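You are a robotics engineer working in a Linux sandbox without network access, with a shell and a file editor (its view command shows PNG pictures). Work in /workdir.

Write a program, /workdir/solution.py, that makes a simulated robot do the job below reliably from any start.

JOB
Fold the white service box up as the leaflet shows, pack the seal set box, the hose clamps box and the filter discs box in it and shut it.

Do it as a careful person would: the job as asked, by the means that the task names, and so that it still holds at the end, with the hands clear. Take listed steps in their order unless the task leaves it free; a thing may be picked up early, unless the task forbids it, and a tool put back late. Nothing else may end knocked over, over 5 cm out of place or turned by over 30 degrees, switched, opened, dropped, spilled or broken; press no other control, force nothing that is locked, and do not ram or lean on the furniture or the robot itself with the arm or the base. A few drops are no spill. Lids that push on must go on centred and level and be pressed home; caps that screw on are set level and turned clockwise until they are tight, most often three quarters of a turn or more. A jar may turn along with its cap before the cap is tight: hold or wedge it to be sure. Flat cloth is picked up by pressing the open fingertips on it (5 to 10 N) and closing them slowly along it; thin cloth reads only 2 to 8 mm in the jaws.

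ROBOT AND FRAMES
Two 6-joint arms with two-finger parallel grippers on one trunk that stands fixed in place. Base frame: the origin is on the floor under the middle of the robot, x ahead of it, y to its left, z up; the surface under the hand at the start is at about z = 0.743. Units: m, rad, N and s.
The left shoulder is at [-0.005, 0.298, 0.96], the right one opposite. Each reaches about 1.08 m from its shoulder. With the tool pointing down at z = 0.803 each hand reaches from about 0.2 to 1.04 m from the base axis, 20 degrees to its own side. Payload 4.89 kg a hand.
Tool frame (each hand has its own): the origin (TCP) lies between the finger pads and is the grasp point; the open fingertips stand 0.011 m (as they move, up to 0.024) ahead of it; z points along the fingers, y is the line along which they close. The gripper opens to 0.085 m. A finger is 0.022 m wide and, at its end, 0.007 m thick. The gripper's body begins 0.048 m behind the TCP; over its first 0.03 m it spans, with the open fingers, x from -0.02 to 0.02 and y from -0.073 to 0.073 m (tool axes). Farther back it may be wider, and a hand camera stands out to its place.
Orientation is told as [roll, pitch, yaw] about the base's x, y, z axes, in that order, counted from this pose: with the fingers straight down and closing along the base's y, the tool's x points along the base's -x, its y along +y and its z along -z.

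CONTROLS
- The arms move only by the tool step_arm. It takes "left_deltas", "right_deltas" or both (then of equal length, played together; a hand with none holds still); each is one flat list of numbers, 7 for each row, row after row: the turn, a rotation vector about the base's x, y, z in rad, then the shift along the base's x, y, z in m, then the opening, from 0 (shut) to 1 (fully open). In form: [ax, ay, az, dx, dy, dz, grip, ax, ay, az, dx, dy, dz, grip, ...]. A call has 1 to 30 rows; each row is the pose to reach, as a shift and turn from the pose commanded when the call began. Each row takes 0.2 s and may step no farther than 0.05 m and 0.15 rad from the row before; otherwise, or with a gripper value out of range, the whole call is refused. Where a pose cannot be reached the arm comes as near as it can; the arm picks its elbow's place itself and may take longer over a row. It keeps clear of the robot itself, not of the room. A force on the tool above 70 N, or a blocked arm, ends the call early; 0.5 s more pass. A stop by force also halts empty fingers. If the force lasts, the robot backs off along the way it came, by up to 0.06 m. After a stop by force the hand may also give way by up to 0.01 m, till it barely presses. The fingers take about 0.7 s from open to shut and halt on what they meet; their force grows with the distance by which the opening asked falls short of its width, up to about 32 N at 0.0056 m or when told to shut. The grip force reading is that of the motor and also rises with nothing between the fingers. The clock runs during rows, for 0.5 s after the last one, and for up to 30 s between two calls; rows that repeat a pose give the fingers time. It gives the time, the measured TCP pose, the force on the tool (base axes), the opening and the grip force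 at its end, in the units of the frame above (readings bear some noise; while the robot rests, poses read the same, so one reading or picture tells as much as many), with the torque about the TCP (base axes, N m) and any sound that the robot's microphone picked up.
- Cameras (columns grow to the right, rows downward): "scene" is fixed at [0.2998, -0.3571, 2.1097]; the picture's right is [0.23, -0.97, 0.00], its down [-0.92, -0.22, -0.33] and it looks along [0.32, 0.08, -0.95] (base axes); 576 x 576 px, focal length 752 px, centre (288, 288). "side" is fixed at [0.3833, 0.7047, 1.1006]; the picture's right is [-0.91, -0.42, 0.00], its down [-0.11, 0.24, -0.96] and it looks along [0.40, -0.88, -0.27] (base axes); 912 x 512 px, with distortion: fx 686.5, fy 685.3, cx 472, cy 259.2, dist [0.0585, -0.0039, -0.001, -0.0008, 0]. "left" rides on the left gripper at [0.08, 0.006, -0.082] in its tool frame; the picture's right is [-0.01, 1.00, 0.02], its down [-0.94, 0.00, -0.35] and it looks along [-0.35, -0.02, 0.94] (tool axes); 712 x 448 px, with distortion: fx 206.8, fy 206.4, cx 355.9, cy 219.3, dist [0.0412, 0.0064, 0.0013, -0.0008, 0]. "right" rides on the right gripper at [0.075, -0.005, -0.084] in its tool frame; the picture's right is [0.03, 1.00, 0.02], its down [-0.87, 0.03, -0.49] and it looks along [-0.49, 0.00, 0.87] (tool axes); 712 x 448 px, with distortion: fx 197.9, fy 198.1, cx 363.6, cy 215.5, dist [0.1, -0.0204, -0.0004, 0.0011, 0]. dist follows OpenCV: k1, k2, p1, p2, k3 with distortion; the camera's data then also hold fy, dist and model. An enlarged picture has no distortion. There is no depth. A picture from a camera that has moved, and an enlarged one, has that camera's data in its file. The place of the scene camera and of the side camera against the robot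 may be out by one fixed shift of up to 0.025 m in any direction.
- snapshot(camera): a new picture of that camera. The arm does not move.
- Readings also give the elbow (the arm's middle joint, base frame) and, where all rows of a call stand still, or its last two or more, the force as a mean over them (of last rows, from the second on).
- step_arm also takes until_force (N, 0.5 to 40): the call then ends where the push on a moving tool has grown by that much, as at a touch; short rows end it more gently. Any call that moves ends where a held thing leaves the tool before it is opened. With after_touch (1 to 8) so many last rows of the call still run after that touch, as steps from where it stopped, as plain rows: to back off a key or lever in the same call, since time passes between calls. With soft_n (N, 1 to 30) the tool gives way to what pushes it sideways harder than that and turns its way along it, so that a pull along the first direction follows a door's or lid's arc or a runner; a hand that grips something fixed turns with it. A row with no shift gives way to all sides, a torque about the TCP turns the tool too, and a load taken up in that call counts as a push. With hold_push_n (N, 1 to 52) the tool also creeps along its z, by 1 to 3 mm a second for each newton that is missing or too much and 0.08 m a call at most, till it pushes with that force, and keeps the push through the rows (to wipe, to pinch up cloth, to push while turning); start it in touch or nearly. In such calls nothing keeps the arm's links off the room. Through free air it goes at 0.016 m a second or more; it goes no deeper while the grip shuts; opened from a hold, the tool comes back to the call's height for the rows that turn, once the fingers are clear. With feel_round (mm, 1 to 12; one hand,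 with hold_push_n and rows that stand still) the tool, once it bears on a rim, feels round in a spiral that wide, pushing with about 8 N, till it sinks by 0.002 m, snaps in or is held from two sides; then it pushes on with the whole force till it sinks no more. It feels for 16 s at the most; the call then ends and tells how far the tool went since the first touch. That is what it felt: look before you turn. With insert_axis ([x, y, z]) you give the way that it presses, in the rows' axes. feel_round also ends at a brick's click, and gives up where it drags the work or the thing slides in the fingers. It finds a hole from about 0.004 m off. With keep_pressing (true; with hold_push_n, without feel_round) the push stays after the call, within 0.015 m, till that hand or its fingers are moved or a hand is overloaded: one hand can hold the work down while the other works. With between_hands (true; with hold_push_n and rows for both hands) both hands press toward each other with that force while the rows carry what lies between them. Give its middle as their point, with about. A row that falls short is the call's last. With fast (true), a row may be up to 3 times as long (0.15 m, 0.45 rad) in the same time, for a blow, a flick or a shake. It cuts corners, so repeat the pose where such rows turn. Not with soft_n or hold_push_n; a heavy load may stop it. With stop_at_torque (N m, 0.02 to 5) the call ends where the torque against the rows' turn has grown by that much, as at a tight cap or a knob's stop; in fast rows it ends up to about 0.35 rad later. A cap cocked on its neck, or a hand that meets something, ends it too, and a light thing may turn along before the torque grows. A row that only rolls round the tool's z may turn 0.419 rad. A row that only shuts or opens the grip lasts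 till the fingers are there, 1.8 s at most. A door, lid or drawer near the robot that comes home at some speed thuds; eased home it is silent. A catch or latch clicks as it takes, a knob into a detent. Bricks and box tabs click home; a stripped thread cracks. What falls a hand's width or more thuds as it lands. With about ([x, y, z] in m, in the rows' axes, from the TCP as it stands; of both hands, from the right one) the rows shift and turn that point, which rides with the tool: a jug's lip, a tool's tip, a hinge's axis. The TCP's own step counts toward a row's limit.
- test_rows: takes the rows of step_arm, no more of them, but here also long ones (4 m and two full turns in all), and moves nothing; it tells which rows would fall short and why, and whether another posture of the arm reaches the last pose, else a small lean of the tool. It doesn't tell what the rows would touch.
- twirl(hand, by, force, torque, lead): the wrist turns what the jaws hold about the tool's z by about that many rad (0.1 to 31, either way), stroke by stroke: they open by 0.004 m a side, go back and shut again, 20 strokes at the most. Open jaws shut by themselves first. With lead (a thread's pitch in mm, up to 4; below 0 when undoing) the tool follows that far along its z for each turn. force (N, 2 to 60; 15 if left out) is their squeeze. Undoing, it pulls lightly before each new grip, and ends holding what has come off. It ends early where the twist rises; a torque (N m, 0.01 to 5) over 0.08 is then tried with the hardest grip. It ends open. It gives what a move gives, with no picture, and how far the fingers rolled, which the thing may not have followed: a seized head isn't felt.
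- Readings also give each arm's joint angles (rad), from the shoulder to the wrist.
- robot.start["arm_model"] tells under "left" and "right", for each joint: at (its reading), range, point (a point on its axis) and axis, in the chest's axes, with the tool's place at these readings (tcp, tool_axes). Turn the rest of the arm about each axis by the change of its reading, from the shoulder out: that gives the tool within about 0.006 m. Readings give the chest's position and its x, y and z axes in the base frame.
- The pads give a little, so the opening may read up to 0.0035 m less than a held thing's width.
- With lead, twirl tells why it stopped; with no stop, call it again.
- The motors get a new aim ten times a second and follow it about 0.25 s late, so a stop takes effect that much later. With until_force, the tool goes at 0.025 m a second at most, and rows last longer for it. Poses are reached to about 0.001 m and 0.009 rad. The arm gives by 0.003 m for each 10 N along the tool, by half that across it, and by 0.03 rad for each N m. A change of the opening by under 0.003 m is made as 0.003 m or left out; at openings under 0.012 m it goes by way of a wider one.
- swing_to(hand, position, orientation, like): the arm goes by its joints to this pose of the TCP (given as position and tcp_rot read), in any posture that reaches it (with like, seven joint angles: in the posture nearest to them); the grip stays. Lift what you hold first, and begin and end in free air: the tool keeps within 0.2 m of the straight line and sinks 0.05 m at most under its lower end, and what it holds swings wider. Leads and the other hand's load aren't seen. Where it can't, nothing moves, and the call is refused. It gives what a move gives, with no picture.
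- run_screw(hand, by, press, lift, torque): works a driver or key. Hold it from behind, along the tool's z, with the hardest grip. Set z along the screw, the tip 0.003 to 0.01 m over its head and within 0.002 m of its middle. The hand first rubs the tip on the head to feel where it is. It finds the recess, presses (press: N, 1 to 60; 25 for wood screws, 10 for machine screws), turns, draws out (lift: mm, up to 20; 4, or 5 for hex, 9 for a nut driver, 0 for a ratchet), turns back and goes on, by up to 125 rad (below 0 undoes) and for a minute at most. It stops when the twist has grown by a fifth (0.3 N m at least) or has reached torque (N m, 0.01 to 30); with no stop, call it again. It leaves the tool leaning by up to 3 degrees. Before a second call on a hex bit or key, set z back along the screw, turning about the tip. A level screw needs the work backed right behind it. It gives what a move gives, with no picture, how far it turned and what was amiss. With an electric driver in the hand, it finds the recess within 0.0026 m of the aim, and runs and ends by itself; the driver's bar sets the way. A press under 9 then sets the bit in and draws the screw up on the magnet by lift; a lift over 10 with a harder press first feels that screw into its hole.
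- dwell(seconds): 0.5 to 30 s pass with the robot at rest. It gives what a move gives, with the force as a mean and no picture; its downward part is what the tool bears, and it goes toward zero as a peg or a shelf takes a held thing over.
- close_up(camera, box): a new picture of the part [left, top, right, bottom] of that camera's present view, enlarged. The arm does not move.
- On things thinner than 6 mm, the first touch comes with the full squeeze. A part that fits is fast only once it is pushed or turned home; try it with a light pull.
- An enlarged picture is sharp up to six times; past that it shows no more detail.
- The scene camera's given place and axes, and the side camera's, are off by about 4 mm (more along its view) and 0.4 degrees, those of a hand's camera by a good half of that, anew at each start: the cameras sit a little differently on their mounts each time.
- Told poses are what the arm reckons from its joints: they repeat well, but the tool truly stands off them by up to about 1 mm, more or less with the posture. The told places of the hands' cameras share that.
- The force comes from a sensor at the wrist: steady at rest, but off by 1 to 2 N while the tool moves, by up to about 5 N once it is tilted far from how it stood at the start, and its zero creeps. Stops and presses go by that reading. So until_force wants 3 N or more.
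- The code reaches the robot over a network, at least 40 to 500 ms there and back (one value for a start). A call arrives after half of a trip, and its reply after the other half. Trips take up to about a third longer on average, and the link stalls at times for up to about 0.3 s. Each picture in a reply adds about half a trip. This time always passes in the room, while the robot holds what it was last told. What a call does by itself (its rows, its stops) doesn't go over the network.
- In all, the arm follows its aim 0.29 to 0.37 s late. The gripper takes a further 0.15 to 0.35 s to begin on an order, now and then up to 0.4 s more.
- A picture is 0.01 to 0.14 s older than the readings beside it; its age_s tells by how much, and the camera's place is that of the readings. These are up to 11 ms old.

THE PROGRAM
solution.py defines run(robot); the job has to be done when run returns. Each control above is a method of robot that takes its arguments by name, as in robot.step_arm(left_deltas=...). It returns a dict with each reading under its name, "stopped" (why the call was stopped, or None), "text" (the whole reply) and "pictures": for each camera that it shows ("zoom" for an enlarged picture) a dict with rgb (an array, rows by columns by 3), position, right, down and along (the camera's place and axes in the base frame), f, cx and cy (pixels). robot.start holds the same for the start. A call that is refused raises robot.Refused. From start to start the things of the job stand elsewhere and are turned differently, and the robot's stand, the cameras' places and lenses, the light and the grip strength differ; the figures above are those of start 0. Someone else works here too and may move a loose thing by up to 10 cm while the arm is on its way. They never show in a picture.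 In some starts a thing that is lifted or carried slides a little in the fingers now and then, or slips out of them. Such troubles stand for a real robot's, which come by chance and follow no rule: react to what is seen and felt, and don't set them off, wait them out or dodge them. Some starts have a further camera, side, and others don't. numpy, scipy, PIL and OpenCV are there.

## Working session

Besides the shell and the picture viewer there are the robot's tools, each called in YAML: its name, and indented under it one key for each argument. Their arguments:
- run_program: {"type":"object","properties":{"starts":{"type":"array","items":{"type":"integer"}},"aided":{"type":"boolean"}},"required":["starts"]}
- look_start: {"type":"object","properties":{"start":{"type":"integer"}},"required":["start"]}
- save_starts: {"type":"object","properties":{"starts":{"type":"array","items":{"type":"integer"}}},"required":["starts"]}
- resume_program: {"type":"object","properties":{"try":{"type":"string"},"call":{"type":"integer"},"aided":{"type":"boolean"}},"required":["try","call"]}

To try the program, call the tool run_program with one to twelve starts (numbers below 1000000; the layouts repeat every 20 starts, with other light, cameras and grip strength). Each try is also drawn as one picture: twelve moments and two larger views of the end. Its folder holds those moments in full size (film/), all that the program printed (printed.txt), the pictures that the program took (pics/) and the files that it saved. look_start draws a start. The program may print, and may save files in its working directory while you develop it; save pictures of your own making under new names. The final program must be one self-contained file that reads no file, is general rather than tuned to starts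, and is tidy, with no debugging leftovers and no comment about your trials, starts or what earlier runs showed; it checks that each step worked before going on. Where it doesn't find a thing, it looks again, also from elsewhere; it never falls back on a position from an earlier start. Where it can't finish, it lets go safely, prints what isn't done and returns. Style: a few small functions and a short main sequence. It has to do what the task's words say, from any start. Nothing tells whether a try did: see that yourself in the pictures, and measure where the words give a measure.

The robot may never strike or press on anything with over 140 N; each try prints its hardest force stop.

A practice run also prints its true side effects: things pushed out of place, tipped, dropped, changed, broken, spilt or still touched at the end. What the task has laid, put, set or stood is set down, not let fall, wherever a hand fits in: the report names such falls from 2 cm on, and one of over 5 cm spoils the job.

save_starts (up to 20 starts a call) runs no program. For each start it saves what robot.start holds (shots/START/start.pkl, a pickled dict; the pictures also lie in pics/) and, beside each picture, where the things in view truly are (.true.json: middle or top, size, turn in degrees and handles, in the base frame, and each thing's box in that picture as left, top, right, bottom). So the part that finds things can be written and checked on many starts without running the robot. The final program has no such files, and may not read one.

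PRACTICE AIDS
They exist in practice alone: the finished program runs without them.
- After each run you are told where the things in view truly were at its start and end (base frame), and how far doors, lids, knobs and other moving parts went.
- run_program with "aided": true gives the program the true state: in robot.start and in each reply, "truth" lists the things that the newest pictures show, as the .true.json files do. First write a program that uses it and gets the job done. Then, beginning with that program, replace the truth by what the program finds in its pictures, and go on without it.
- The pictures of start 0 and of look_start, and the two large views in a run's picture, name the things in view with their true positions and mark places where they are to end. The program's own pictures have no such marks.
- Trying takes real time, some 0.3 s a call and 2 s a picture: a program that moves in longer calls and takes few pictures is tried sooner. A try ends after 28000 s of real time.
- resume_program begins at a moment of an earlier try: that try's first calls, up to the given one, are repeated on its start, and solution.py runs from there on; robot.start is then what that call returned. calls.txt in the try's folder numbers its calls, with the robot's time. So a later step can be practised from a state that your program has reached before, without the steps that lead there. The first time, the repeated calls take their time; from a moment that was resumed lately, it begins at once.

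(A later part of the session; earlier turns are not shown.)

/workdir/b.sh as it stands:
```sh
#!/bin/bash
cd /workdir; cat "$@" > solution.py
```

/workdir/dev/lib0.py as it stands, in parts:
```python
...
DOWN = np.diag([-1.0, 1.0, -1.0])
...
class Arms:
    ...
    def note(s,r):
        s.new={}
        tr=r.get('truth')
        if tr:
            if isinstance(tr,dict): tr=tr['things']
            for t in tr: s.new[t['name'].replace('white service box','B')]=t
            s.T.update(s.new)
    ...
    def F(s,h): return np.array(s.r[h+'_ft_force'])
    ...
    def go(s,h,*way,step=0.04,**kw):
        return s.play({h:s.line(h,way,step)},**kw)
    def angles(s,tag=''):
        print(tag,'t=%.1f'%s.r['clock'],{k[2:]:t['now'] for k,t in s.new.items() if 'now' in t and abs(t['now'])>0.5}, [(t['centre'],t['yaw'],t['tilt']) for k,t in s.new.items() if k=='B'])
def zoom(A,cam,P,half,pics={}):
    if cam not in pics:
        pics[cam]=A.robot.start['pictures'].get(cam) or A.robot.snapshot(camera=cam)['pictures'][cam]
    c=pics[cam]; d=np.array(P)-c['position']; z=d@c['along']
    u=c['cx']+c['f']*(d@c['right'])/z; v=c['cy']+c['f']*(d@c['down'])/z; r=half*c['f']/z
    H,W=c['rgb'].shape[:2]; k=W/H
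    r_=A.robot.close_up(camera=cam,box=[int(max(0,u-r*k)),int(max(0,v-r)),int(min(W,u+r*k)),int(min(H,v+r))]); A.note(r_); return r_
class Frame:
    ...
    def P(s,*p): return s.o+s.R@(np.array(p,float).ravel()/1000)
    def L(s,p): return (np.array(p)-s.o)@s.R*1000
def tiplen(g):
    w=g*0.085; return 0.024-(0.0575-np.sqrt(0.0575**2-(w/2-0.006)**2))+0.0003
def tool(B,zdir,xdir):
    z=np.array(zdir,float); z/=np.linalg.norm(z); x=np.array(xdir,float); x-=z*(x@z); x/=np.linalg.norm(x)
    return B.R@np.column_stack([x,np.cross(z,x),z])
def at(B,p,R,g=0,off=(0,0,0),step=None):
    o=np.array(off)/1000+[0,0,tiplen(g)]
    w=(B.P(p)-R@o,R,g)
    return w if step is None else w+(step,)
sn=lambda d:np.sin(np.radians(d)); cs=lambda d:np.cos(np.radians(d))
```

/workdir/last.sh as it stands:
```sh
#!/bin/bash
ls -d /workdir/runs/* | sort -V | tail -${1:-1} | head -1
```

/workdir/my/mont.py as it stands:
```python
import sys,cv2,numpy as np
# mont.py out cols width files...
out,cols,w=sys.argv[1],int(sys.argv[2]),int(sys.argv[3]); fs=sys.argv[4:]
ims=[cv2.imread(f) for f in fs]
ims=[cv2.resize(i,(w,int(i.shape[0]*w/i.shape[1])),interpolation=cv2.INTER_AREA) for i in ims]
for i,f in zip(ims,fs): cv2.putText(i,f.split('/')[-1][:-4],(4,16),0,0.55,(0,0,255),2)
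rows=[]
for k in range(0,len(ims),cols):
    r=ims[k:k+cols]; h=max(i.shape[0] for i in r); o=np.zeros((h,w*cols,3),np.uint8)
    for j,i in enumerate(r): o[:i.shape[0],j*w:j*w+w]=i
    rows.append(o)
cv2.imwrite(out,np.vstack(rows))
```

```bash
cd /workdir && d=$(./last.sh); grep -v '^ *$' $d/printed.txt; python3 my/mont.py my/a.png 3 530 $d/pics/*zoom.png
```

```text
above FL [-0.5 -1.7  2.7] FR [-0.1  0.3 -0.2] errR [0. 0. 0.] 
    t=4.2 {} [([0.553, 0.049, 0.75], 5.0, 0)]
hold FL [-0.5 -1.   3.4] FR [-0.6 -0.3  0.4] errR [0. 0. 0.] stopped in row 5 (left hand): the force on the tool changed 
    t=6.0 {} [([0.553, 0.05, 0.75], 5.0, 0)]
press FL [-3.5 -1.7 16.1] FR [-0.4  0.1  0. ] errR [-0.3 -0.1  0.2] 
    t=7.6 {} [([0.553, 0.05, 0.75], 5.0, 0)]
above FL [-3.4 -1.7 16.8] FR [ 0.2 -0.3 -0.5] errR [-0.2  0.2 -0.1] 
    t=12.7 {} [([0.553, 0.05, 0.75], 5.0, 0)]
table FL [-0.8 -1.2  4.1] FR [-0.5 -1.   1.4] errR [0. 0. 0.] stopped in row 9 (right hand): the force on the tool changed
    t=15.4 {} [([0.553, 0.05, 0.75], 5.0, 0)]
[166.6 -30.    0.4]
up FL [-0.6 -1.2  3.6] FR [-0.3 -1.   1. ] errR [-0.3 -0.  -0.5] 
    t=16.6 {} [([0.553, 0.05, 0.75], 5.0, 0)]
edge FL [-1.8 -0.7  3.5] FR [ 1.4 -1.3 -0.3] errR [0.8 0.1 0. ] 
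    t=22.1 {} [([0.543, 0.052, 0.75], 4.0, 0)]
[145.  -30.    0.9]
3 FL [-1.3 -0.9  3.8] FR [-0.4 -1.2  0.1] errR [ 0.5  0.  -0.7] 
    t=24.0 {'right side': 0.9} [([0.542, 0.052, 0.75], 4.0, 0)]
6 FL [-1.3 -1.1  4. ] FR [-0.2 -0.1 -0.6] errR [ 0.5  0.1 -0.3] 
    t=25.4 {'right side': 0.9} [([0.542, 0.052, 0.75], 4.0, 0)]
10 FL [-0.8 -1.4  3.5] FR [-0.9 -0.7 -0.6] errR [ 0.2 -0.3 -0.8] 
    t=26.8 {'right side': 0.9} [([0.542, 0.052, 0.75], 4.0, 0)]
20 FL [-0.7 -1.6  3.3] FR [-0.3 -0.9 -1.7] errR [ 0.5 -0.6  0. ] 
    t=28.6 {'right side': 0.9} [([0.542, 0.052, 0.75], 4.0, 0)]
30 FL [-0.8 -1.2  3.3] FR [-0.7 -0.7 -0.5] errR [-0.2 -0.1 -0. ] 
    t=30.4 {'right side': 0.9} [([0.542, 0.052, 0.75], 4.0, 0)]
40 FL [-1.1 -1.5  3.4] FR [-0.7 -1.1 -1. ] errR [ 0.1  0.2 -1.1] 
    t=32.1 {'right side': 0.9} [([0.542, 0.052, 0.75], 4.0, 0)]
back FL [-1.1 -1.4  3.8] FR [-1.7 -1.3 -0.1] errR [-0.2  0.2 -0.5] 
    t=36.2 {'right side': 0.9} [([0.542, 0.052, 0.75], 4.0, 0)]
```

```bash
cd /workdir && cat > dev/e2.py <<'E'
def run(robot):
    A=Arms(robot); A.note(robot.snapshot(camera='scene')); B=Frame(A)
    def rep(tag): 
        print(tag,'FL',A.F('left')@B.R,'FR',A.F('right')@B.R,'errR',(np.array(A.r['right_position'])-A.p['right'])@B.R*1000,(A.r['stopped'] or '')[:60],end=''); A.angles('')
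    A.go('left',(None,None,None),(None,None,None),(None,None,None),(None,None,None),hold_push_n=20,keep_pressing=True); rep('press')
    def RR(t): return tool(B,[-sn(t),0,-cs(t)],[0,-1,0])
    R=RR(8); g=1
    sg=np.sign((B.R.T@R[:,1])[0]); off=(0,sg*42.5,0)
    tip=lambda: B.L(A.p['right']+A.R['right']@(np.array(off)/1000+[0,0,tiplen(g)]))
    z0=tip()[2]+0.5; print(tip())
    A.go('right',at(B,(167,-30,z0),R,g,off)); rep('up')
    A.go('right',at(B,(145,-30,z0),R,g,off),step=0.001,until_force=5); rep('edge'); print(tip())
    r=tip()[0]-91.5-1
    for a in (0,3,6,10,20,30,40):
        A.go('right',at(B,(91.5+r*cs(a),-30,z0+r*sn(a)),RR(8+a/3),g,off),step=0.003); rep(a)
    zoom(A,'side',B.P(120,0,30),0.08)
    A.go('right',at(B,(170,-30,z0+r*sn(a)),RR(8+a/3),g,off),step=0.003); rep('back')
    zoom(A,'side',B.P(120,0,30),0.08)
    print(' '*2600)
E
./b.sh dev/lib0.py dev/e2.py; cat runs/005_start16/calls.txt | head -8
```

```text
1 4.2 s step_arm
2 6.0 s step_arm
3 7.6 s step_arm
4 7.9 s snapshot
5 12.7 s step_arm
6 15.4 s step_arm
7 16.6 s step_arm
8 22.1 s step_arm
```

resume_program:
  try: "005_start16"
  call: 6
  aided: true

```text
start 16: the program ran to its end; ended at 41 s after 15 calls; force stops 0; side effects: kit pack is still touched; picture: runs/006_start16/film.png
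truly, at the start (base frame, m): white service box middle [0.553, 0.049, 0.75], turned 5.0 degrees; seal set box middle [0.832, -0.101, 0.756], turned 94.0 degrees; white service box inside top [0.553, 0.051, 0.751], turned 5.0 degrees; hose clamps box middle [0.688, -0.185, 0.757], turned 161.0 degrees; filter discs box middle [0.582, -0.233, 0.757], turned 113.0 degrees; white service box back wall middle [0.543, 0.158, 0.75], turned to -0.0 degrees (shut 90.0, open 0.0); white service box right back ear middle [0.667, 0.163, 0.75], turned to 0.0 degrees (shut 90.0, open 0.0); white service box left back ear middle [0.42, 0.14, 0.75], turned to 0.0 degrees (shut 90.0, open 0.0); white service box lid middle [0.533, 0.262, 0.75], turned to -0.0 degrees (shut 90.0, open 0.0); white service box right side middle [0.676, 0.061, 0.75], turned to -0.0 degrees (shut 90.0, open 0.0); white service box left side middle [0.429, 0.038, 0.75], turned to -0.0 degrees (shut 90.0, open 0.0); white service box inner wall middle [0.569, -0.13, 0.75], turned to -0.0 degrees (shut 90.0, open 0.0); white service box right lid wing middle [0.644, 0.275, 0.75], turned to 0.0 degrees (shut 90.0, open 0.0); white service box left lid wing middle [0.422, 0.255, 0.75], turned to 0.0 degrees (shut 90.0, open 0.0); white service box front wall middle [0.563, -0.059, 0.75], turned to -0.0 degrees (shut 90.0, open 0.0); white service box wall top middle [0.566, -0.095, 0.75], turned to -0.0 degrees (shut 90.0, open 0.0)
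truly, at the end (base frame, m): white service box middle [0.554, 0.046, 0.75], turned 5.0 degrees; seal set box middle [0.832, -0.101, 0.756], turned 94.0 degrees; white service box inside top [0.554, 0.047, 0.751], turned 5.0 degrees; hose clamps box middle [0.688, -0.185, 0.757], turned 161.0 degrees; filter discs box middle [0.582, -0.233, 0.757], turned 113.0 degrees; white service box back wall middle [0.545, 0.154, 0.75], turned to 0.0 degrees (shut 90.0, open 0.0); white service box right side middle [0.678, 0.056, 0.75], turned to 0.6 degrees (shut 90.0, open 0.0); white service box left back ear middle [0.422, 0.137, 0.75], turned to 0.0 degrees (shut 90.0, open 0.0); white service box right front ear middle [0.687, -0.046, 0.75], turned to 0.0 degrees (shut 90.0, open 0.0); white service box left side middle [0.431, 0.035, 0.75], turned to 0.0 degrees (shut 90.0, open 0.0); white service box right back ear middle [0.669, 0.159, 0.75], turned to 0.0 degrees (shut 90.0, open 0.0); white service box lid middle [0.536, 0.258, 0.75], turned to -0.0 degrees (shut 90.0, open 0.0); white service box left lid wing middle [0.424, 0.252, 0.75], turned to 0.0 degrees (shut 90.0, open 0.0); white service box front wall middle [0.564, -0.063, 0.75], turned to -0.0 degrees (shut 90.0, open 0.0); white service box wall top middle [0.567, -0.099, 0.75], turned to 0.0 degrees (shut 90.0, open 0.0); white service box left front ear middle [0.44, -0.068, 0.75], turned to -0.0 degrees (shut 90.0, open 0.0)
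truly, parts that move: white service box back wall turns from 90 (shut) to 0 (open) degrees: -0 at the start, -0 to -0 on the way, 0 at the end; white service box right back ear turns from 90 (shut) to 0 (open) degrees: 0 at the start, 0 to 0 on the way, 0 at the end; white service box left back ear turns from 90 (shut) to 0 (open) degrees: 0 at the start, 0 to 0 on the way, 0 at the end; white service box lid turns from 90 (shut) to 0 (open) degrees: -0 at the start, -0 to -0 on the way, -0 at the end; white service box right side turns from 90 (shut) to 0 (open) degrees: -0 at the start, -0 to 2.7 on the way, 0.6 at the end; white service box left side turns from 90 (shut) to 0 (open) degrees: -0 at the start, -0 to -0 on the way, 0 at the end; white service box inner wall turns from 90 (shut) to 0 (open) degrees: -0 at the start, -0 to -0 on the way, -0 at the end; white service box right lid wing turns from 90 (shut) to 0 (open) degrees: 0 at the start, 0 to 0 on the way, 0 at the end
```

```bash
cd /workdir && d=$(./last.sh); grep -v '^ *$' $d/printed.txt; python3 my/mont.py my/a.png 2 600 $d/pics/*zoom.png
```

```text
press FL [-1.8  4.6 18.9] FR [ 0.1 -0.9  0.6] errR [-0.1  0.   0. ]  t=17.7 {} [([0.554, 0.048, 0.75], 5.0, 0)]
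[166.5 -30.9   0.4]
up FL [-2.5  4.9 21.6] FR [-0.2 -1.   0.2] errR [ 0.1 -0.7 -0.2]  t=19.0 {} [([0.554, 0.047, 0.75], 5.0, 0)]
edge FL [-2.4  3.1 21.5] FR [ 1.4 -1.8 -0.1] errR [0. 0. 0.] stopped in row 14 (right hand): the force on the tool change t=22.6 {} [([0.554, 0.046, 0.75], 5.0, 0)]
[157.  -30.6   1.3]
0 FL [-2.3  3.1 21.7] FR [ 4.  -1.5  0.1] errR [ 0.7 -0.2 -0.1]  t=23.8 {} [([0.554, 0.046, 0.75], 5.0, 0)]
3 FL [-2.4  2.7 21.7] FR [ 3.5 -1.3 -1.6] errR [ 0.4 -0.3 -0.5]  t=25.2 {'right side': 2.7} [([0.554, 0.046, 0.75], 5.0, 0)]
6 FL [-2.7  2.6 21.9] FR [-0.1 -1.  -1.5] errR [ 0.4  0.4 -0.4]  t=26.6 {'right side': 0.6} [([0.554, 0.046, 0.75], 5.0, 0)]
10 FL [-2.1  2.  21.5] FR [ 0.3 -1.3 -0.5] errR [-0.   0.1 -0.6]  t=28.0 {'right side': 0.6} [([0.554, 0.046, 0.75], 5.0, 0)]
20 FL [-1.9  1.8 21.6] FR [-0.9 -0.9 -0.5] errR [-0.1  0.4 -1.6]  t=31.1 {'right side': 0.6} [([0.554, 0.046, 0.75], 5.0, 0)]
30 FL [-1.1  2.  21.5] FR [-0.2 -1.3 -0.5] errR [-0.1  0.8 -0.6]  t=34.0 {'right side': 0.6} [([0.554, 0.046, 0.75], 5.0, 0)]
40 FL [-1.6  2.2 21.8] FR [-1.3 -1.1 -0.6] errR [ 0.   0.4 -0.6]  t=35.9 {'right side': 0.6} [([0.554, 0.046, 0.75], 5.0, 0)]
back FL [-1.3  1.5 21.7] FR [-1.  -1.  -0.3] errR [ 0.3  0.7 -0.4]  t=40.0 {'right side': 0.6} [([0.554, 0.046, 0.75], 5.0, 0)]
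```

```bash
cd /workdir && cat > dev/e2.py <<'E'
def run(robot):
    A=Arms(robot); A.note(robot.snapshot(camera='scene')); B=Frame(A)
    def rep(tag): 
        print(tag,'FL',A.F('left')@B.R,'FR',A.F('right')@B.R,'errR',(np.array(A.r['right_position'])-A.p['right'])@B.R*1000,(A.r['stopped'] or '')[:20],end=''); A.angles('')
    def RR(t): return tool(B,[-sn(t),0,-cs(t)],[0,-1,0])
    R=RR(2); g=1
    sg=np.sign((B.R.T@R[:,1])[0]); off=(0,sg*42.5,0)
    tip=lambda: B.L(A.p['right']+A.R['right']@(np.array(off)/1000+[0,0,tiplen(g)]))
    A.go('right',at(B,(162,-30,2),R,g,off),at(B,(162,-30,0.4),R,g,off),step=0.002); rep('up'); z0=0.4
    A.go('right',at(B,(145,-30,z0),R,g,off),step=0.001,until_force=5); rep('edge'); print(tip())
    r=tip()[0]-91.5-2.5
    arc=lambda a,r: at(B,(91.5+r*cs(a),-30,z0+r*sn(a)),RR(2+a/2),g,off)
    A.go('right',arc(0,r)); rep('in')
    a0=0
    for a in (10,20,30,40,50):
        A.go('right',*[arc(x,r) for x in np.linspace(a0,a,5)[1:]]); rep(a); a0=a
    zoom(A,'side',B.P(120,0,30),0.08)
    A.go('right',at(B,(170,-30,z0+r*sn(a)),RR(2+a/2),g,off),step=0.003); rep('back')
    zoom(A,'side',B.P(120,0,30),0.08)
    print(' '*2600)
E
./b.sh dev/lib0.py dev/e2.py; cat runs/006_start16/calls.txt | head -10
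```

```text
1 4.2 s step_arm
2 6.0 s step_arm
3 7.6 s step_arm
4 7.9 s snapshot
5 12.7 s step_arm
6 15.4 s step_arm
7 15.7 s snapshot
8 17.7 s step_arm
9 19.0 s step_arm
10 22.6 s step_arm
```

resume_program:
  try: "006_start16"
  call: 9
  aided: true

```text
start 16: the program ran to its end; ended at 40 s after 13 calls; force stops 0; side effects: kit pack is still touched; picture: runs/007_start16/film.png
truly, at the start (base frame, m): white service box middle [0.553, 0.049, 0.75], turned 5.0 degrees; seal set box middle [0.832, -0.101, 0.756], turned 94.0 degrees; white service box inside top [0.553, 0.051, 0.751], turned 5.0 degrees; hose clamps box middle [0.688, -0.185, 0.757], turned 161.0 degrees; filter discs box middle [0.582, -0.233, 0.757], turned 113.0 degrees; white service box back wall middle [0.543, 0.158, 0.75], turned to -0.0 degrees (shut 90.0, open 0.0); white service box right back ear middle [0.667, 0.163, 0.75], turned to 0.0 degrees (shut 90.0, open 0.0); white service box left back ear middle [0.42, 0.14, 0.75], turned to 0.0 degrees (shut 90.0, open 0.0); white service box lid middle [0.533, 0.262, 0.75], turned to -0.0 degrees (shut 90.0, open 0.0); white service box right side middle [0.676, 0.061, 0.75], turned to -0.0 degrees (shut 90.0, open 0.0); white service box left side middle [0.429, 0.038, 0.75], turned to -0.0 degrees (shut 90.0, open 0.0); white service box inner wall middle [0.569, -0.13, 0.75], turned to -0.0 degrees (shut 90.0, open 0.0); white service box right lid wing middle [0.644, 0.275, 0.75], turned to 0.0 degrees (shut 90.0, open 0.0); white service box left lid wing middle [0.422, 0.255, 0.75], turned to 0.0 degrees (shut 90.0, open 0.0); white service box front wall middle [0.563, -0.059, 0.75], turned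 to -0.0 degrees (shut 90.0, open 0.0); white service box wall top middle [0.566, -0.095, 0.75], turned to -0.0 degrees (shut 90.0, open 0.0)
truly, at the end (base frame, m): white service box middle [0.555, 0.046, 0.75], turned 5.0 degrees; seal set box middle [0.832, -0.101, 0.756], turned 94.0 degrees; white service box inside top [0.555, 0.048, 0.751], turned 5.0 degrees; hose clamps box middle [0.689, -0.185, 0.757], turned 161.0 degrees; filter discs box middle [0.582, -0.233, 0.757], turned 113.0 degrees; white service box back wall middle [0.545, 0.155, 0.75], turned to 0.0 degrees (shut 90.0, open 0.0); white service box right side middle [0.678, 0.058, 0.75], turned to 0.0 degrees (shut 90.0, open 0.0); white service box left back ear middle [0.422, 0.137, 0.75], turned to 0.0 degrees (shut 90.0, open 0.0); white service box right front ear middle [0.688, -0.045, 0.75], turned to 0.0 degrees (shut 90.0, open 0.0); white service box left side middle [0.431, 0.035, 0.75], turned to 0.0 degrees (shut 90.0, open 0.0); white service box lid middle [0.535, 0.258, 0.75], turned to -0.0 degrees (shut 90.0, open 0.0); white service box right back ear middle [0.669, 0.16, 0.75], turned to 0.0 degrees (shut 90.0, open 0.0); white service box left lid wing middle [0.424, 0.252, 0.75], turned to 0.0 degrees (shut 90.0, open 0.0); white service box front wall middle [0.565, -0.063, 0.75], turned to -0.0 degrees (shut 90.0, open 0.0); white service box wall top middle [0.568, -0.098, 0.75], turned to 0.0 degrees (shut 90.0, open 0.0); white service box left front ear middle [0.441, -0.068, 0.75], turned to -0.0 degrees (shut 90.0, open 0.0)
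truly, parts that move: white service box back wall turns from 90 (shut) to 0 (open) degrees: -0 at the start, -0 to -0 on the way, 0 at the end; white service box right back ear turns from 90 (shut) to 0 (open) degrees: 0 at the start, 0 to 0 on the way, 0 at the end; white service box left back ear turns from 90 (shut) to 0 (open) degrees: 0 at the start, 0 to 0 on the way, 0 at the end; white service box lid turns from 90 (shut) to 0 (open) degrees: -0 at the start, -0 to -0 on the way, -0 at the end; white service box right side turns from 90 (shut) to 0 (open) degrees: -0 at the start, -0 to -0 on the way, 0 at the end; white service box left side turns from 90 (shut) to 0 (open) degrees: -0 at the start, -0 to -0 on the way, 0 at the end; white service box inner wall turns from 90 (shut) to 0 (open) degrees: -0 at the start, -0 to -0 on the way, -0 at the end; white service box right lid wing turns from 90 (shut) to 0 (open) degrees: 0 at the start, 0 to 0 on the way, 0 at the end
```

```bash
cd /workdir && d=$(./last.sh); grep -v '^ *$' $d/printed.txt; python3 my/mont.py my/a.png 2 600 $d/pics/*zoom.png
```

```text
up FL [-1.9  4.1 21.2] FR [ 0.7 -0.1  0.2] errR [0.2 0.6 0.4]  t=21.6 {} [([0.554, 0.047, 0.75], 5.0, 0)]
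edge FL [-1.8  3.6 21.9] FR [-0.9 -1.5  2. ] errR [0. 0. 0.] stopped in row 10 (r t=24.4 {} [([0.554, 0.047, 0.75], 5.0, 0)]
[154.8 -29.8   2.5]
in FL [-1.4  3.1 21.2] FR [ 2.  -1.9  7.2] errR [1.8 0.4 1.2]  t=25.6 {} [([0.554, 0.047, 0.75], 5.0, 0)]
10 FL [-1.7  3.4 21.6] FR [ 0.4 -0.5 -0.8] errR [ 0.3  0.4 -1.6]  t=27.4 {} [([0.554, 0.047, 0.75], 5.0, 0)]
20 FL [-1.4  2.4 21.6] FR [-0.6 -0.8 -0.6] errR [ 0.1 -0.3 -1.9]  t=29.2 {} [([0.555, 0.047, 0.75], 5.0, 0)]
30 FL [-1.3  2.3 21. ] FR [-1.4 -1.  -0.5] errR [ 0.  -0.  -2.3]  t=31.0 {} [([0.555, 0.046, 0.75], 5.0, 0)]
40 FL [-1.3  2.1 21.5] FR [-1.  -1.2 -0.2] errR [ 0.2  0.  -2.2]  t=32.8 {} [([0.555, 0.046, 0.75], 5.0, 0)]
50 FL [-1.1  1.9 21.3] FR [-1.4 -1.6 -0.8] errR [ 0.5  0.6 -1.6]  t=34.6 {} [([0.555, 0.046, 0.75], 5.0, 0)]
back FL [-1.5  1.7 21.7] FR [-0.7 -1.  -0.2] errR [ 0.5 -0.2 -2. ]  t=39.5 {} [([0.555, 0.046, 0.75], 5.0, 0)]
```

```bash
cd /workdir && cat > dev/e2.py <<'E'
def run(robot):
    A=Arms(robot); A.note(robot.snapshot(camera='scene')); B=Frame(A)
    def meas(g,off):
        R=Rot.from_euler('xyz',A.r['right_tcp_rot']).as_matrix()@DOWN
        return B.L(np.array(A.r['right_position'])+R@(np.array(off)/1000+[0,0,tiplen(g)]))
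    def rep(tag): 
        print(tag,'FR',A.F('right')@B.R,'tip',meas(g,off),A.r['right_width'],(A.r['stopped'] or '')[:20],end=''); A.angles('')
    def RR(t): return tool(B,[-sn(t),0,-cs(t)],[0,-1,0])
    def RY(t): return tool(B,[0,sn(t),-cs(t)],[0,-1,0])
    g=0;off=(0,0,0)
    for nm,R in [('0',RR(0)),('x15',RR(15)),('x30',RR(30)),('y15',RY(15)),('y30',RY(30))]:
        A.go('right',at(B,(190,-30,10),R,g),at(B,(190,-30,10),R,g))
        A.go('right',at(B,(190,-30,-10),R,g),step=0.002,until_force=4); rep(nm)
    R=RR(2); g=0.9
    sg=np.sign((B.R.T@R[:,1])[0]); off=(0,sg*42.5*g,0)
    A.go('right',at(B,(190,-30,20),R,0)); A.go('right',at(B,(162,-30,10),R,g,off)); rep('above')
    z0=-0.8
    A.go('right',at(B,(162,-30,z0),R,g,off),step=0.002); rep('down')
    for x in (158,157,156,155,154,153):
        A.go('right',at(B,(x,-30,z0),R,g,off),step=0.002); rep(x)
    r=153-91.5
    arc=lambda a,r: at(B,(91.5+r*cs(a),-30,z0+r*sn(a)),RR(2+a/2),g,off)
    a0=0
    for a in (10,20,30,40,50):
        A.go('right',*[arc(x,r) for x in np.linspace(a0,a,5)[1:]]); rep(a); a0=a
    zoom(A,'side',B.P(120,0,30),0.08)
    A.go('right',at(B,(170,-30,z0+r*sn(a)),RR(2+a/2),g,off),step=0.003); rep('back')
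    print(' '*2600)
E
./b.sh dev/lib0.py dev/e2.py
```

```text
(no output)
```

resume_program:
  try: "006_start16"
  call: 9
  aided: true

```text
start 16: the program ran to its end; ended at 66 s after 28 calls; force stops 0; side effects: kit pack is still touched; picture: runs/008_start16/film.png
truly, at the start (base frame, m): white service box middle [0.553, 0.049, 0.75], turned 5.0 degrees; seal set box middle [0.832, -0.101, 0.756], turned 94.0 degrees; white service box inside top [0.553, 0.051, 0.751], turned 5.0 degrees; hose clamps box middle [0.688, -0.185, 0.757], turned 161.0 degrees; filter discs box middle [0.582, -0.233, 0.757], turned 113.0 degrees; white service box back wall middle [0.543, 0.158, 0.75], turned to -0.0 degrees (shut 90.0, open 0.0); white service box right back ear middle [0.667, 0.163, 0.75], turned to 0.0 degrees (shut 90.0, open 0.0); white service box left back ear middle [0.42, 0.14, 0.75], turned to 0.0 degrees (shut 90.0, open 0.0); white service box lid middle [0.533, 0.262, 0.75], turned to -0.0 degrees (shut 90.0, open 0.0); white service box right side middle [0.676, 0.061, 0.75], turned to -0.0 degrees (shut 90.0, open 0.0); white service box left side middle [0.429, 0.038, 0.75], turned to -0.0 degrees (shut 90.0, open 0.0); white service box inner wall middle [0.569, -0.13, 0.75], turned to -0.0 degrees (shut 90.0, open 0.0); white service box right lid wing middle [0.644, 0.275, 0.75], turned to 0.0 degrees (shut 90.0, open 0.0); white service box left lid wing middle [0.422, 0.255, 0.75], turned to 0.0 degrees (shut 90.0, open 0.0); white service box front wall middle [0.563, -0.059, 0.75], turned to -0.0 degrees (shut 90.0, open 0.0); white service box wall top middle [0.566, -0.095, 0.75], turned to -0.0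 degrees (shut 90.0, open 0.0)
truly, at the end (base frame, m): white service box middle [0.553, 0.045, 0.75], turned 5.0 degrees; seal set box middle [0.832, -0.101, 0.756], turned 94.0 degrees; white service box inside top [0.553, 0.046, 0.751], turned 5.0 degrees; hose clamps box middle [0.69, -0.186, 0.757], turned 161.0 degrees; filter discs box middle [0.582, -0.233, 0.757], turned 113.0 degrees; white service box back wall middle [0.544, 0.154, 0.75], turned to 0.0 degrees (shut 90.0, open 0.0); white service box right side middle [0.675, 0.055, 0.761], turned to 20.8 degrees (shut 90.0, open 0.0); white service box right front ear middle [0.683, -0.048, 0.761], turned to -0.0 degrees (shut 90.0, open 0.0); white service box left back ear middle [0.421, 0.137, 0.75], turned to 0.0 degrees (shut 90.0, open 0.0); white service box left side middle [0.43, 0.035, 0.75], turned to 0.0 degrees (shut 90.0, open 0.0); white service box lid middle [0.536, 0.257, 0.75], turned to -0.0 degrees (shut 90.0, open 0.0); white service box right back ear middle [0.666, 0.157, 0.761], turned to 0.0 degrees (shut 90.0, open 0.0); white service box left lid wing middle [0.424, 0.252, 0.75], turned to 0.0 degrees (shut 90.0, open 0.0); white service box front wall middle [0.562, -0.064, 0.75], turned to -0.0 degrees (shut 90.0, open 0.0); white service box wall top middle [0.565, -0.1, 0.75], turned to -0.0 degrees (shut 90.0, open 0.0); white service box left front ear middle [0.438, -0.068, 0.75], turned to -0.0 degrees (shut 90.0, open 0.0)
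truly, parts that move: white service box back wall turns from 90 (shut) to 0 (open) degrees: -0 at the start, -0 to -0 on the way, 0 at the end; white service box right back ear turns from 90 (shut) to 0 (open) degrees: 0 at the start, 0 to 0 on the way, 0 at the end; white service box left back ear turns from 90 (shut) to 0 (open) degrees: 0 at the start, 0 to 0 on the way, 0 at the end; white service box lid turns from 90 (shut) to 0 (open) degrees: -0 at the start, -0 to -0 on the way, -0 at the end; white service box right side turns from 90 (shut) to 0 (open) degrees: -0 at the start, -0 to 46.5 on the way, 20.8 at the end; white service box left side turns from 90 (shut) to 0 (open) degrees: -0 at the start, -0 to -0 on the way, 0 at the end; white service box inner wall turns from 90 (shut) to 0 (open) degrees: -0 at the start, -0 to -0 on the way, -0 at the end; white service box right lid wing turns from 90 (shut) to 0 (open) degrees: 0 at the start, 0 to 0 on the way, 0 at the end
```

```bash
cd /workdir && d=$(./last.sh); grep -v '^ *$' $d/printed.txt; python3 my/mont.py my/a.png 2 600 $d/pics/*zoom.png
```

```text
0 FR [ 0.2  0.6 -0.2] tip [189.6 -29.    0.2] 0.0 stopped in row 9 (ri t=23.8 {} [([0.554, 0.047, 0.75], 5.0, 0)]
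x15 FR [-0.6 -1.3  0.2] tip [190.  -30.    0.9] 0.0 stopped in row 7 (ri t=27.8 {} [([0.555, 0.047, 0.75], 5.0, 0)]
x30 FR [-1.2 -1.1  0.7] tip [188.7 -30.8   1.3] 0.0 stopped in row 6 (ri t=31.1 {} [([0.555, 0.046, 0.75], 5.0, 0)]
y15 FR [ 0.5 -1.2  0.2] tip [190.  -29.4   2.8] 0.0 stopped in row 6 (ri t=35.3 {} [([0.555, 0.046, 0.75], 5.0, 0)]
y30 FR [ 1.3 -1.1  0.2] tip [190.7 -30.4   5.4] 0.0 stopped in row 5 (ri t=38.9 {} [([0.555, 0.046, 0.75], 5.0, 0)]
above FR [-0.5 -1.2 -0.5] tip [161.4 -30.6  10.6] 0.0762  t=42.3 {} [([0.555, 0.046, 0.75], 5.0, 0)]
down FR [-2.3 -1.1  2.4] tip [161.8 -30.2   0. ] 0.0765  t=44.5 {} [([0.555, 0.046, 0.75], 5.0, 0)]
158 FR [ 2.  -0.4  1.4] tip [157.9 -30.7   0.2] 0.0765  t=46.1 {} [([0.555, 0.046, 0.75], 5.0, 0)]
157 FR [4.1 0.1 1.4] tip [157.7 -30.7   0.1] 0.0768  t=47.3 {} [([0.555, 0.046, 0.75], 5.0, 0)]
156 FR [ 4.5 -2.1  1.4] tip [157.5 -30.8   0.1] 0.0768  t=48.5 {} [([0.555, 0.045, 0.75], 5.0, 0)]
155 FR [ 7.3 -1.5  0.6] tip [157.5 -31.    0.3] 0.0768  t=49.6 {} [([0.555, 0.045, 0.75], 5.0, 0)]
154 FR [ 8.2 -2.5  1.2] tip [156.7 -31.8   0.2] 0.0768  t=50.8 {} [([0.554, 0.045, 0.75], 5.0, 0)]
153 FR [ 9.5 -3.9  1. ] tip [156.3 -31.9   0.5] 0.0768  t=52.0 {} [([0.554, 0.045, 0.75], 5.0, 0)]
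10 FR [ 6.4 -4.5 -2. ] tip [154.6 -32.1  10.8] 0.0768  t=53.7 {'right side': 9.4} [([0.554, 0.045, 0.75], 5.0, 0)]
20 FR [ 5.8 -3.6 -1.1] tip [151.7 -32.7  20.4] 0.0768  t=55.5 {'right side': 18.3} [([0.553, 0.045, 0.75], 5.0, 0)]
30 FR [ 4.6 -4.  -1.1] tip [147.2 -32.2  30.1] 0.0768  t=57.3 {'right side': 27.2} [([0.553, 0.045, 0.75], 5.0, 0)]
40 FR [ 5.6 -4.2  0.3] tip [141.2 -31.8  39.5] 0.0768  t=59.1 {'right side': 36.8} [([0.553, 0.045, 0.75], 5.0, 0)]
50 FR [ 4.8 -3.2  1.8] tip [133.4 -31.6  48.3] 0.0768  t=60.9 {'right side': 46.5} [([0.553, 0.045, 0.75], 5.0, 0)]
back FR [-1.7 -1.4 -0.1] tip [170.  -29.9  46.5] 0.0765  t=65.8 {'right side': 20.8} [([0.553, 0.045, 0.75], 5.0, 0)]
```

```bash
cd /workdir
cat > dev/e2.py <<'E'
def run(robot):
    A=Arms(robot); A.note(robot.snapshot(camera='scene')); A.note(robot.snapshot(camera='side')); B=Frame(A)
    def rep(tag): 
        print(tag,'FR',A.F('right')@B.R,(A.r['stopped'] or '')[:50],end=''); A.angles('')
    def RR(t): return tool(B,[-sn(t),0,-cs(t)],[0,-1,0])
    g=0; off=(0,0,0)
    arc=lambda a,r=55: at(B,(91.5+r*cs(a)+3*sn(a),-40,1.5+r*sn(a)-3*cs(a)),RR(35),g,off)
    A.go('right',at(B,(170,-40,50),RR(35),0.9)); A.go('right',(None,None,0))
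    A.go('right',at(B,(170,-40,8),RR(35),0),step=0.01)
    a0=8
    for a in (60,75,90,100,110,120,130,140,150):
        A.go('right',*[arc(x) for x in np.arange(a0,a+.1,(a-a0)/8)]); rep(a); a0=a-55
        A.go('right',*[arc(x) for x in np.linspace(a,a0,6)],*([arc(a0,85)] if a<80 else [])); rep('   back')
        if a in (90,120):
            for k in (3,20):
                A.r=robot.dwell(seconds=k); A.note(A.r); rep('   wait')
    zoom(A,'side',B.P(120,0,30),0.12)
    print(' '*2600)
E
./b.sh dev/lib0.py dev/e2.py; tail -1 runs/008_start16/calls.txt
```

```text
37 65.8 s step_arm
```

resume_program:
  try: "008_start16"
  call: 37
  aided: true

```text
start 16: the program ran to its end; ended at 169 s after 29 calls; force stops 0; side effects: kit pack is still touched; picture: runs/009_start16/film.png
truly, at the start (base frame, m): white service box middle [0.553, 0.049, 0.75], turned 5.0 degrees; seal set box middle [0.832, -0.101, 0.756], turned 94.0 degrees; white service box inside top [0.553, 0.051, 0.751], turned 5.0 degrees; hose clamps box middle [0.688, -0.185, 0.757], turned 161.0 degrees; filter discs box middle [0.582, -0.233, 0.757], turned 113.0 degrees; white service box back wall middle [0.543, 0.158, 0.75], turned to -0.0 degrees (shut 90.0, open 0.0); white service box right back ear middle [0.667, 0.163, 0.75], turned to 0.0 degrees (shut 90.0, open 0.0); white service box left back ear middle [0.42, 0.14, 0.75], turned to 0.0 degrees (shut 90.0, open 0.0); white service box lid middle [0.533, 0.262, 0.75], turned to -0.0 degrees (shut 90.0, open 0.0); white service box right side middle [0.676, 0.061, 0.75], turned to -0.0 degrees (shut 90.0, open 0.0); white service box left side middle [0.429, 0.038, 0.75], turned to -0.0 degrees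 (shut 90.0, open 0.0); white service box inner wall middle [0.569, -0.13, 0.75], turned to -0.0 degrees (shut 90.0, open 0.0); white service box right lid wing middle [0.644, 0.275, 0.75], turned to 0.0 degrees (shut 90.0, open 0.0); white service box left lid wing middle [0.422, 0.255, 0.75], turned to 0.0 degrees (shut 90.0, open 0.0); white service box front wall middle [0.563, -0.059, 0.75], turned to -0.0 degrees (shut 90.0, open 0.0); white service box wall top middle [0.566, -0.095, 0.75], turned to -0.0 degrees (shut 90.0, open 0.0)
truly, at the end (base frame, m): white service box middle [0.554, 0.044, 0.75], turned 5.0 degrees; seal set box middle [0.832, -0.101, 0.756], turned 94.0 degrees; white service box inside top [0.554, 0.046, 0.751], turned 5.0 degrees; hose clamps box middle [0.69, -0.186, 0.757], turned 161.0 degrees; filter discs box middle [0.582, -0.233, 0.757], turned 113.0 degrees; white service box back wall middle [0.545, 0.153, 0.75], turned to 0.0 degrees (shut 90.0, open 0.0); white service box right side middle [0.677, 0.054, 0.758], turned to 14.0 degrees (shut 90.0, open 0.0); white service box left back ear middle [0.422, 0.136, 0.75], turned to 0.0 degrees (shut 90.0, open 0.0); white service box right front ear middle [0.685, -0.048, 0.757], turned to -0.0 degrees (shut 90.0, open 0.0); white service box left side middle [0.43, 0.034, 0.75], turned to 0.0 degrees (shut 90.0, open 0.0); white service box front wall middle [0.563, -0.065, 0.75], turned to -0.0 degrees (shut 90.0, open 0.0); white service box lid middle [0.536, 0.257, 0.75], turned to -0.0 degrees (shut 90.0, open 0.0); white service box right back ear middle [0.668, 0.157, 0.757], turned to 0.0 degrees (shut 90.0, open 0.0); white service box wall top middle [0.566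, -0.1, 0.75], turned to 0.0 degrees (shut 90.0, open 0.0); white service box left lid wing middle [0.425, 0.251, 0.75], turned to 0.0 degrees (shut 90.0, open 0.0); white service box inner wall middle [0.569, -0.136, 0.75], turned to 0.0 degrees (shut 90.0, open 0.0)
truly, parts that move: white service box back wall turns from 90 (shut) to 0 (open) degrees: -0 at the start, -0 to -0 on the way, 0 at the end; white service box right back ear turns from 90 (shut) to 0 (open) degrees: 0 at the start, 0 to 0 on the way, 0 at the end; white service box left back ear turns from 90 (shut) to 0 (open) degrees: 0 at the start, 0 to 0 on the way, 0 at the end; white service box lid turns from 90 (shut) to 0 (open) degrees: -0 at the start, -0 to -0 on the way, -0 at the end; white service box right side turns from 90 (shut) to 0 (open) degrees: -0 at the start, -0 to 46.5 on the way, 14 at the end; white service box left side turns from 90 (shut) to 0 (open) degrees: -0 at the start, -0 to -0 on the way, 0 at the end; white service box inner wall turns from 90 (shut) to 0 (open) degrees: -0 at the start, -0 to -0 on the way, 0 at the end; white service box right lid wing turns from 90 (shut) to 0 (open) degrees: 0 at the start, 0 to 0 on the way, 0 at the end
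```

```bash
cd /workdir && d=$(./last.sh); grep -v '^ *$' $d/printed.txt; python3 my/mont.py my/a.png 2 600 $d/pics/*zoom.png $d/film/11*
```

```text
60 FR [-0.9 -1.4 -0.1]  t=76.0 {'right side': 16.1} [([0.554, 0.044, 0.75], 5.0, 0)]
   back FR [-0.9 -1.   1.1]  t=78.4 {'right side': 7.5} [([0.554, 0.044, 0.75], 5.0, 0)]
75 FR [-0.5 -0.4 -0.5]  t=81.4 {'right side': 14.0} [([0.554, 0.044, 0.75], 5.0, 0)]
   back FR [-1.3 -0.1 -1. ]  t=83.8 {'right side': 14.0} [([0.554, 0.044, 0.75], 5.0, 0)]
90 FR [-0.8 -1.4 -0.7]  t=86.7 {'right side': 14.0} [([0.554, 0.044, 0.75], 5.0, 0)]
   back FR [-1.7 -1.1 -1.1]  t=88.9 {'right side': 14.0} [([0.554, 0.044, 0.75], 5.0, 0)]
   wait FR [-1.9 -0.8 -0.8]  t=92.7 {'right side': 14.0} [([0.554, 0.044, 0.75], 5.0, 0)]
   wait FR [-2.2 -1.2 -0.8]  t=113.6 {'right side': 14.0} [([0.554, 0.044, 0.75], 5.0, 0)]
100 FR [-1.  -0.6  0. ]  t=116.4 {'right side': 14.0} [([0.554, 0.044, 0.75], 5.0, 0)]
   back FR [-0.9 -0.9 -0.4]  t=118.5 {'right side': 14.0} [([0.554, 0.044, 0.75], 5.0, 0)]
110 FR [-1.2 -1.1 -0.2]  t=121.3 {'right side': 14.0} [([0.554, 0.044, 0.75], 5.0, 0)]
   back FR [-2.3 -1.1  0. ]  t=123.5 {'right side': 14.0} [([0.554, 0.044, 0.75], 5.0, 0)]
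120 FR [-0.1 -1.1  0. ]  t=126.3 {'right side': 14.0} [([0.554, 0.044, 0.75], 5.0, 0)]
   back FR [-1.8 -0.6 -0.5]  t=128.4 {'right side': 14.0} [([0.554, 0.044, 0.75], 5.0, 0)]
   wait FR [-1.8 -0.5 -0.1]  t=132.3 {'right side': 14.0} [([0.554, 0.044, 0.75], 5.0, 0)]
   wait FR [-1.9 -0.6  0. ]  t=153.1 {'right side': 14.0} [([0.554, 0.044, 0.75], 5.0, 0)]
130 FR [-0.5 -1.5  0. ]  t=155.8 {'right side': 14.0} [([0.554, 0.044, 0.75], 5.0, 0)]
   back FR [-1.2 -1.2 -0.5]  t=158.0 {'right side': 14.0} [([0.554, 0.044, 0.75], 5.0, 0)]
140 FR [-0.5 -1.5  0.1]  t=160.8 {'right side': 14.0} [([0.554, 0.044, 0.75], 5.0, 0)]
   back FR [-2.1 -0.9 -0.3]  t=163.0 {'right side': 14.0} [([0.554, 0.044, 0.75], 5.0, 0)]
150 FR [-0.7 -0.5 -0.7]  t=165.8 {'right side': 14.0} [([0.554, 0.044, 0.75], 5.0, 0)]
   back FR [-1.1 -1.5 -0.2]  t=168.0 {'right side': 14.0} [([0.554, 0.044, 0.75], 5.0, 0)]
```

View /workdir/my/a.png

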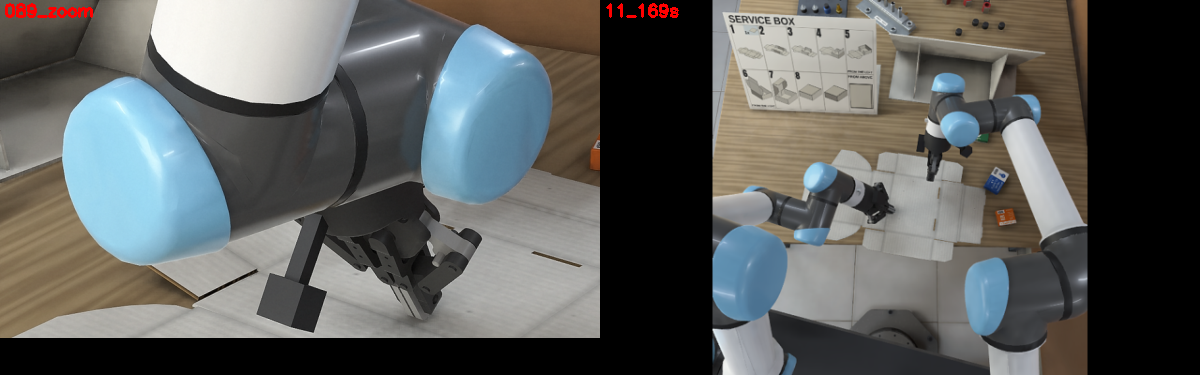

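```bash
cd /workdir && d=$(./last.sh); ls $d/film $d/pics; sed -n 38,50p $d/calls.txt; python3 - <<'E'
import cv2,glob,numpy as np
fs=sorted(glob.glob('/workdir/runs/009_start16/film/*.png'))
ims=[cv2.imread(f) for f in fs]; print(ims[0].shape)
h,w=ims[0].shape[:2]
ims=[cv2.resize(i[int(h*.15):int(h*.75),int(w*.35):int(w*.75)],(400,375)) for i in ims[:8]]
cv2.imwrite('/workdir/my/a.png',np.vstack([np.hstack(ims[:4]),np.hstack(ims[4:8])]))
E
```

```text
/workdir/runs/009_start16/film:
00_13s.png
01_26s.png
02_37s.png
03_42s.png
04_54s.png
05_66s.png
06_73s.png
07_84s.png
08_114s.png
09_121s.png
10_153s.png
11_169s.png

/workdir/runs/009_start16/pics:
052_scene.json
052_scene.png
053_side.json
053_side.png
088_side.json
088_side.png
089_zoom.json
089_zoom.png
38 66.1 s snapshot
39 66.6 s snapshot
40 68.2 s step_arm
41 70.5 s step_arm
42 73.3 s step_arm
43 76.0 s step_arm
44 78.4 s step_arm
45 81.4 s step_arm
46 83.8 s step_arm
47 86.7 s step_arm
48 88.9 s step_arm
49 92.7 s dwell
50 113.6 s dwell
(400, 640, 3)
```

View /workdir/my/a.png

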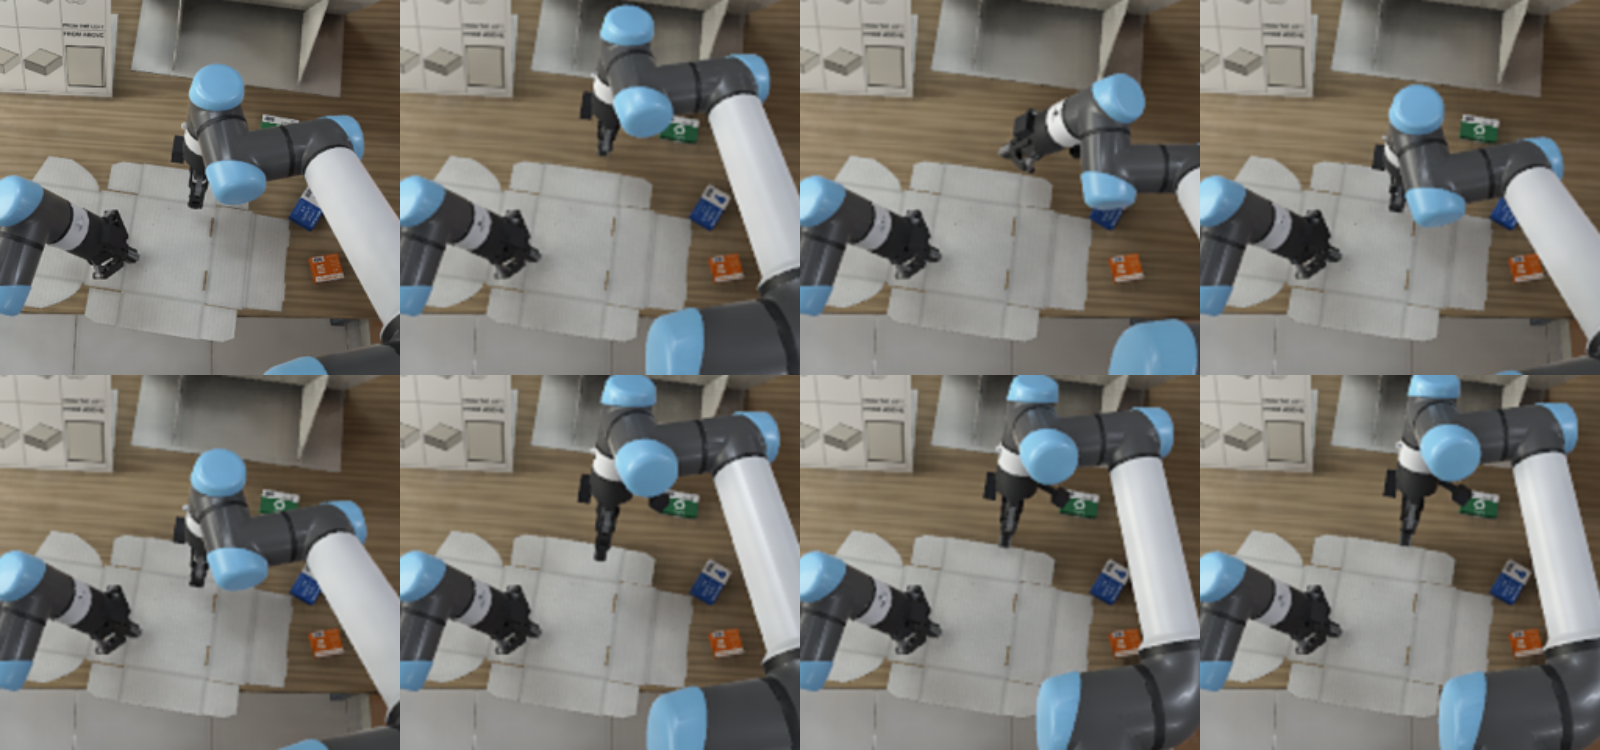

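```bash
cd /workdir && cat > dev/e2.py <<'E'
def run(robot):
    A=Arms(robot); A.note(robot.snapshot(camera='scene')); B=Frame(A); print(A.T['B'])
    def meas(g,off):
        R=Rot.from_euler('xyz',A.r['right_tcp_rot']).as_matrix()@DOWN
        return B.L(np.array(A.r['right_position'])+R@(np.array(off)/1000+[0,0,tiplen(g)]))
    def rep(tag): 
        print(tag,'FR',A.F('right')@B.R,meas(0,(0,0,0)),(A.r['stopped'] or '')[:50],end=''); A.angles('')
    def RR(t): return tool(B,[-sn(t),0,-cs(t)],[0,-1,0])
    g=0; off=(0,0,0)
    arc=lambda a,r=50: at(B,(91.5+r*cs(a)+3*sn(a),-40,1.5+r*sn(a)-3*cs(a)),RR(35),g,off)
    rep('s')
    for x in (160,155,150,145):
        A.go('right',at(B,(x,-40,5),RR(35),0)); rep(x)
    robot.close_up(camera='right',box=[280,200,450,330])
    for a in (10,20,30,45,60):
        A.go('right',arc(a),step=0.005); rep(a)
    robot.close_up(camera='right',box=[280,200,450,330])
    a0=60
    if A.T['B right side']['now']>50:
      for a in (75,90,100,110,120,130,140,150):
        A.go('right',*[arc(x) for x in np.linspace(a0,a,10)]); rep(a); a0=a-55
        A.go('right',*[arc(x) for x in np.linspace(a,a0,10)]); rep('   back')
        if a in (90,120):
            for k in (3,20):
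                A.r=robot.dwell(seconds=k); A.note(A.r); rep('   wait')
    print(' '*2600)
E
./b.sh dev/lib0.py dev/e2.py
```

```text
(no output)
```

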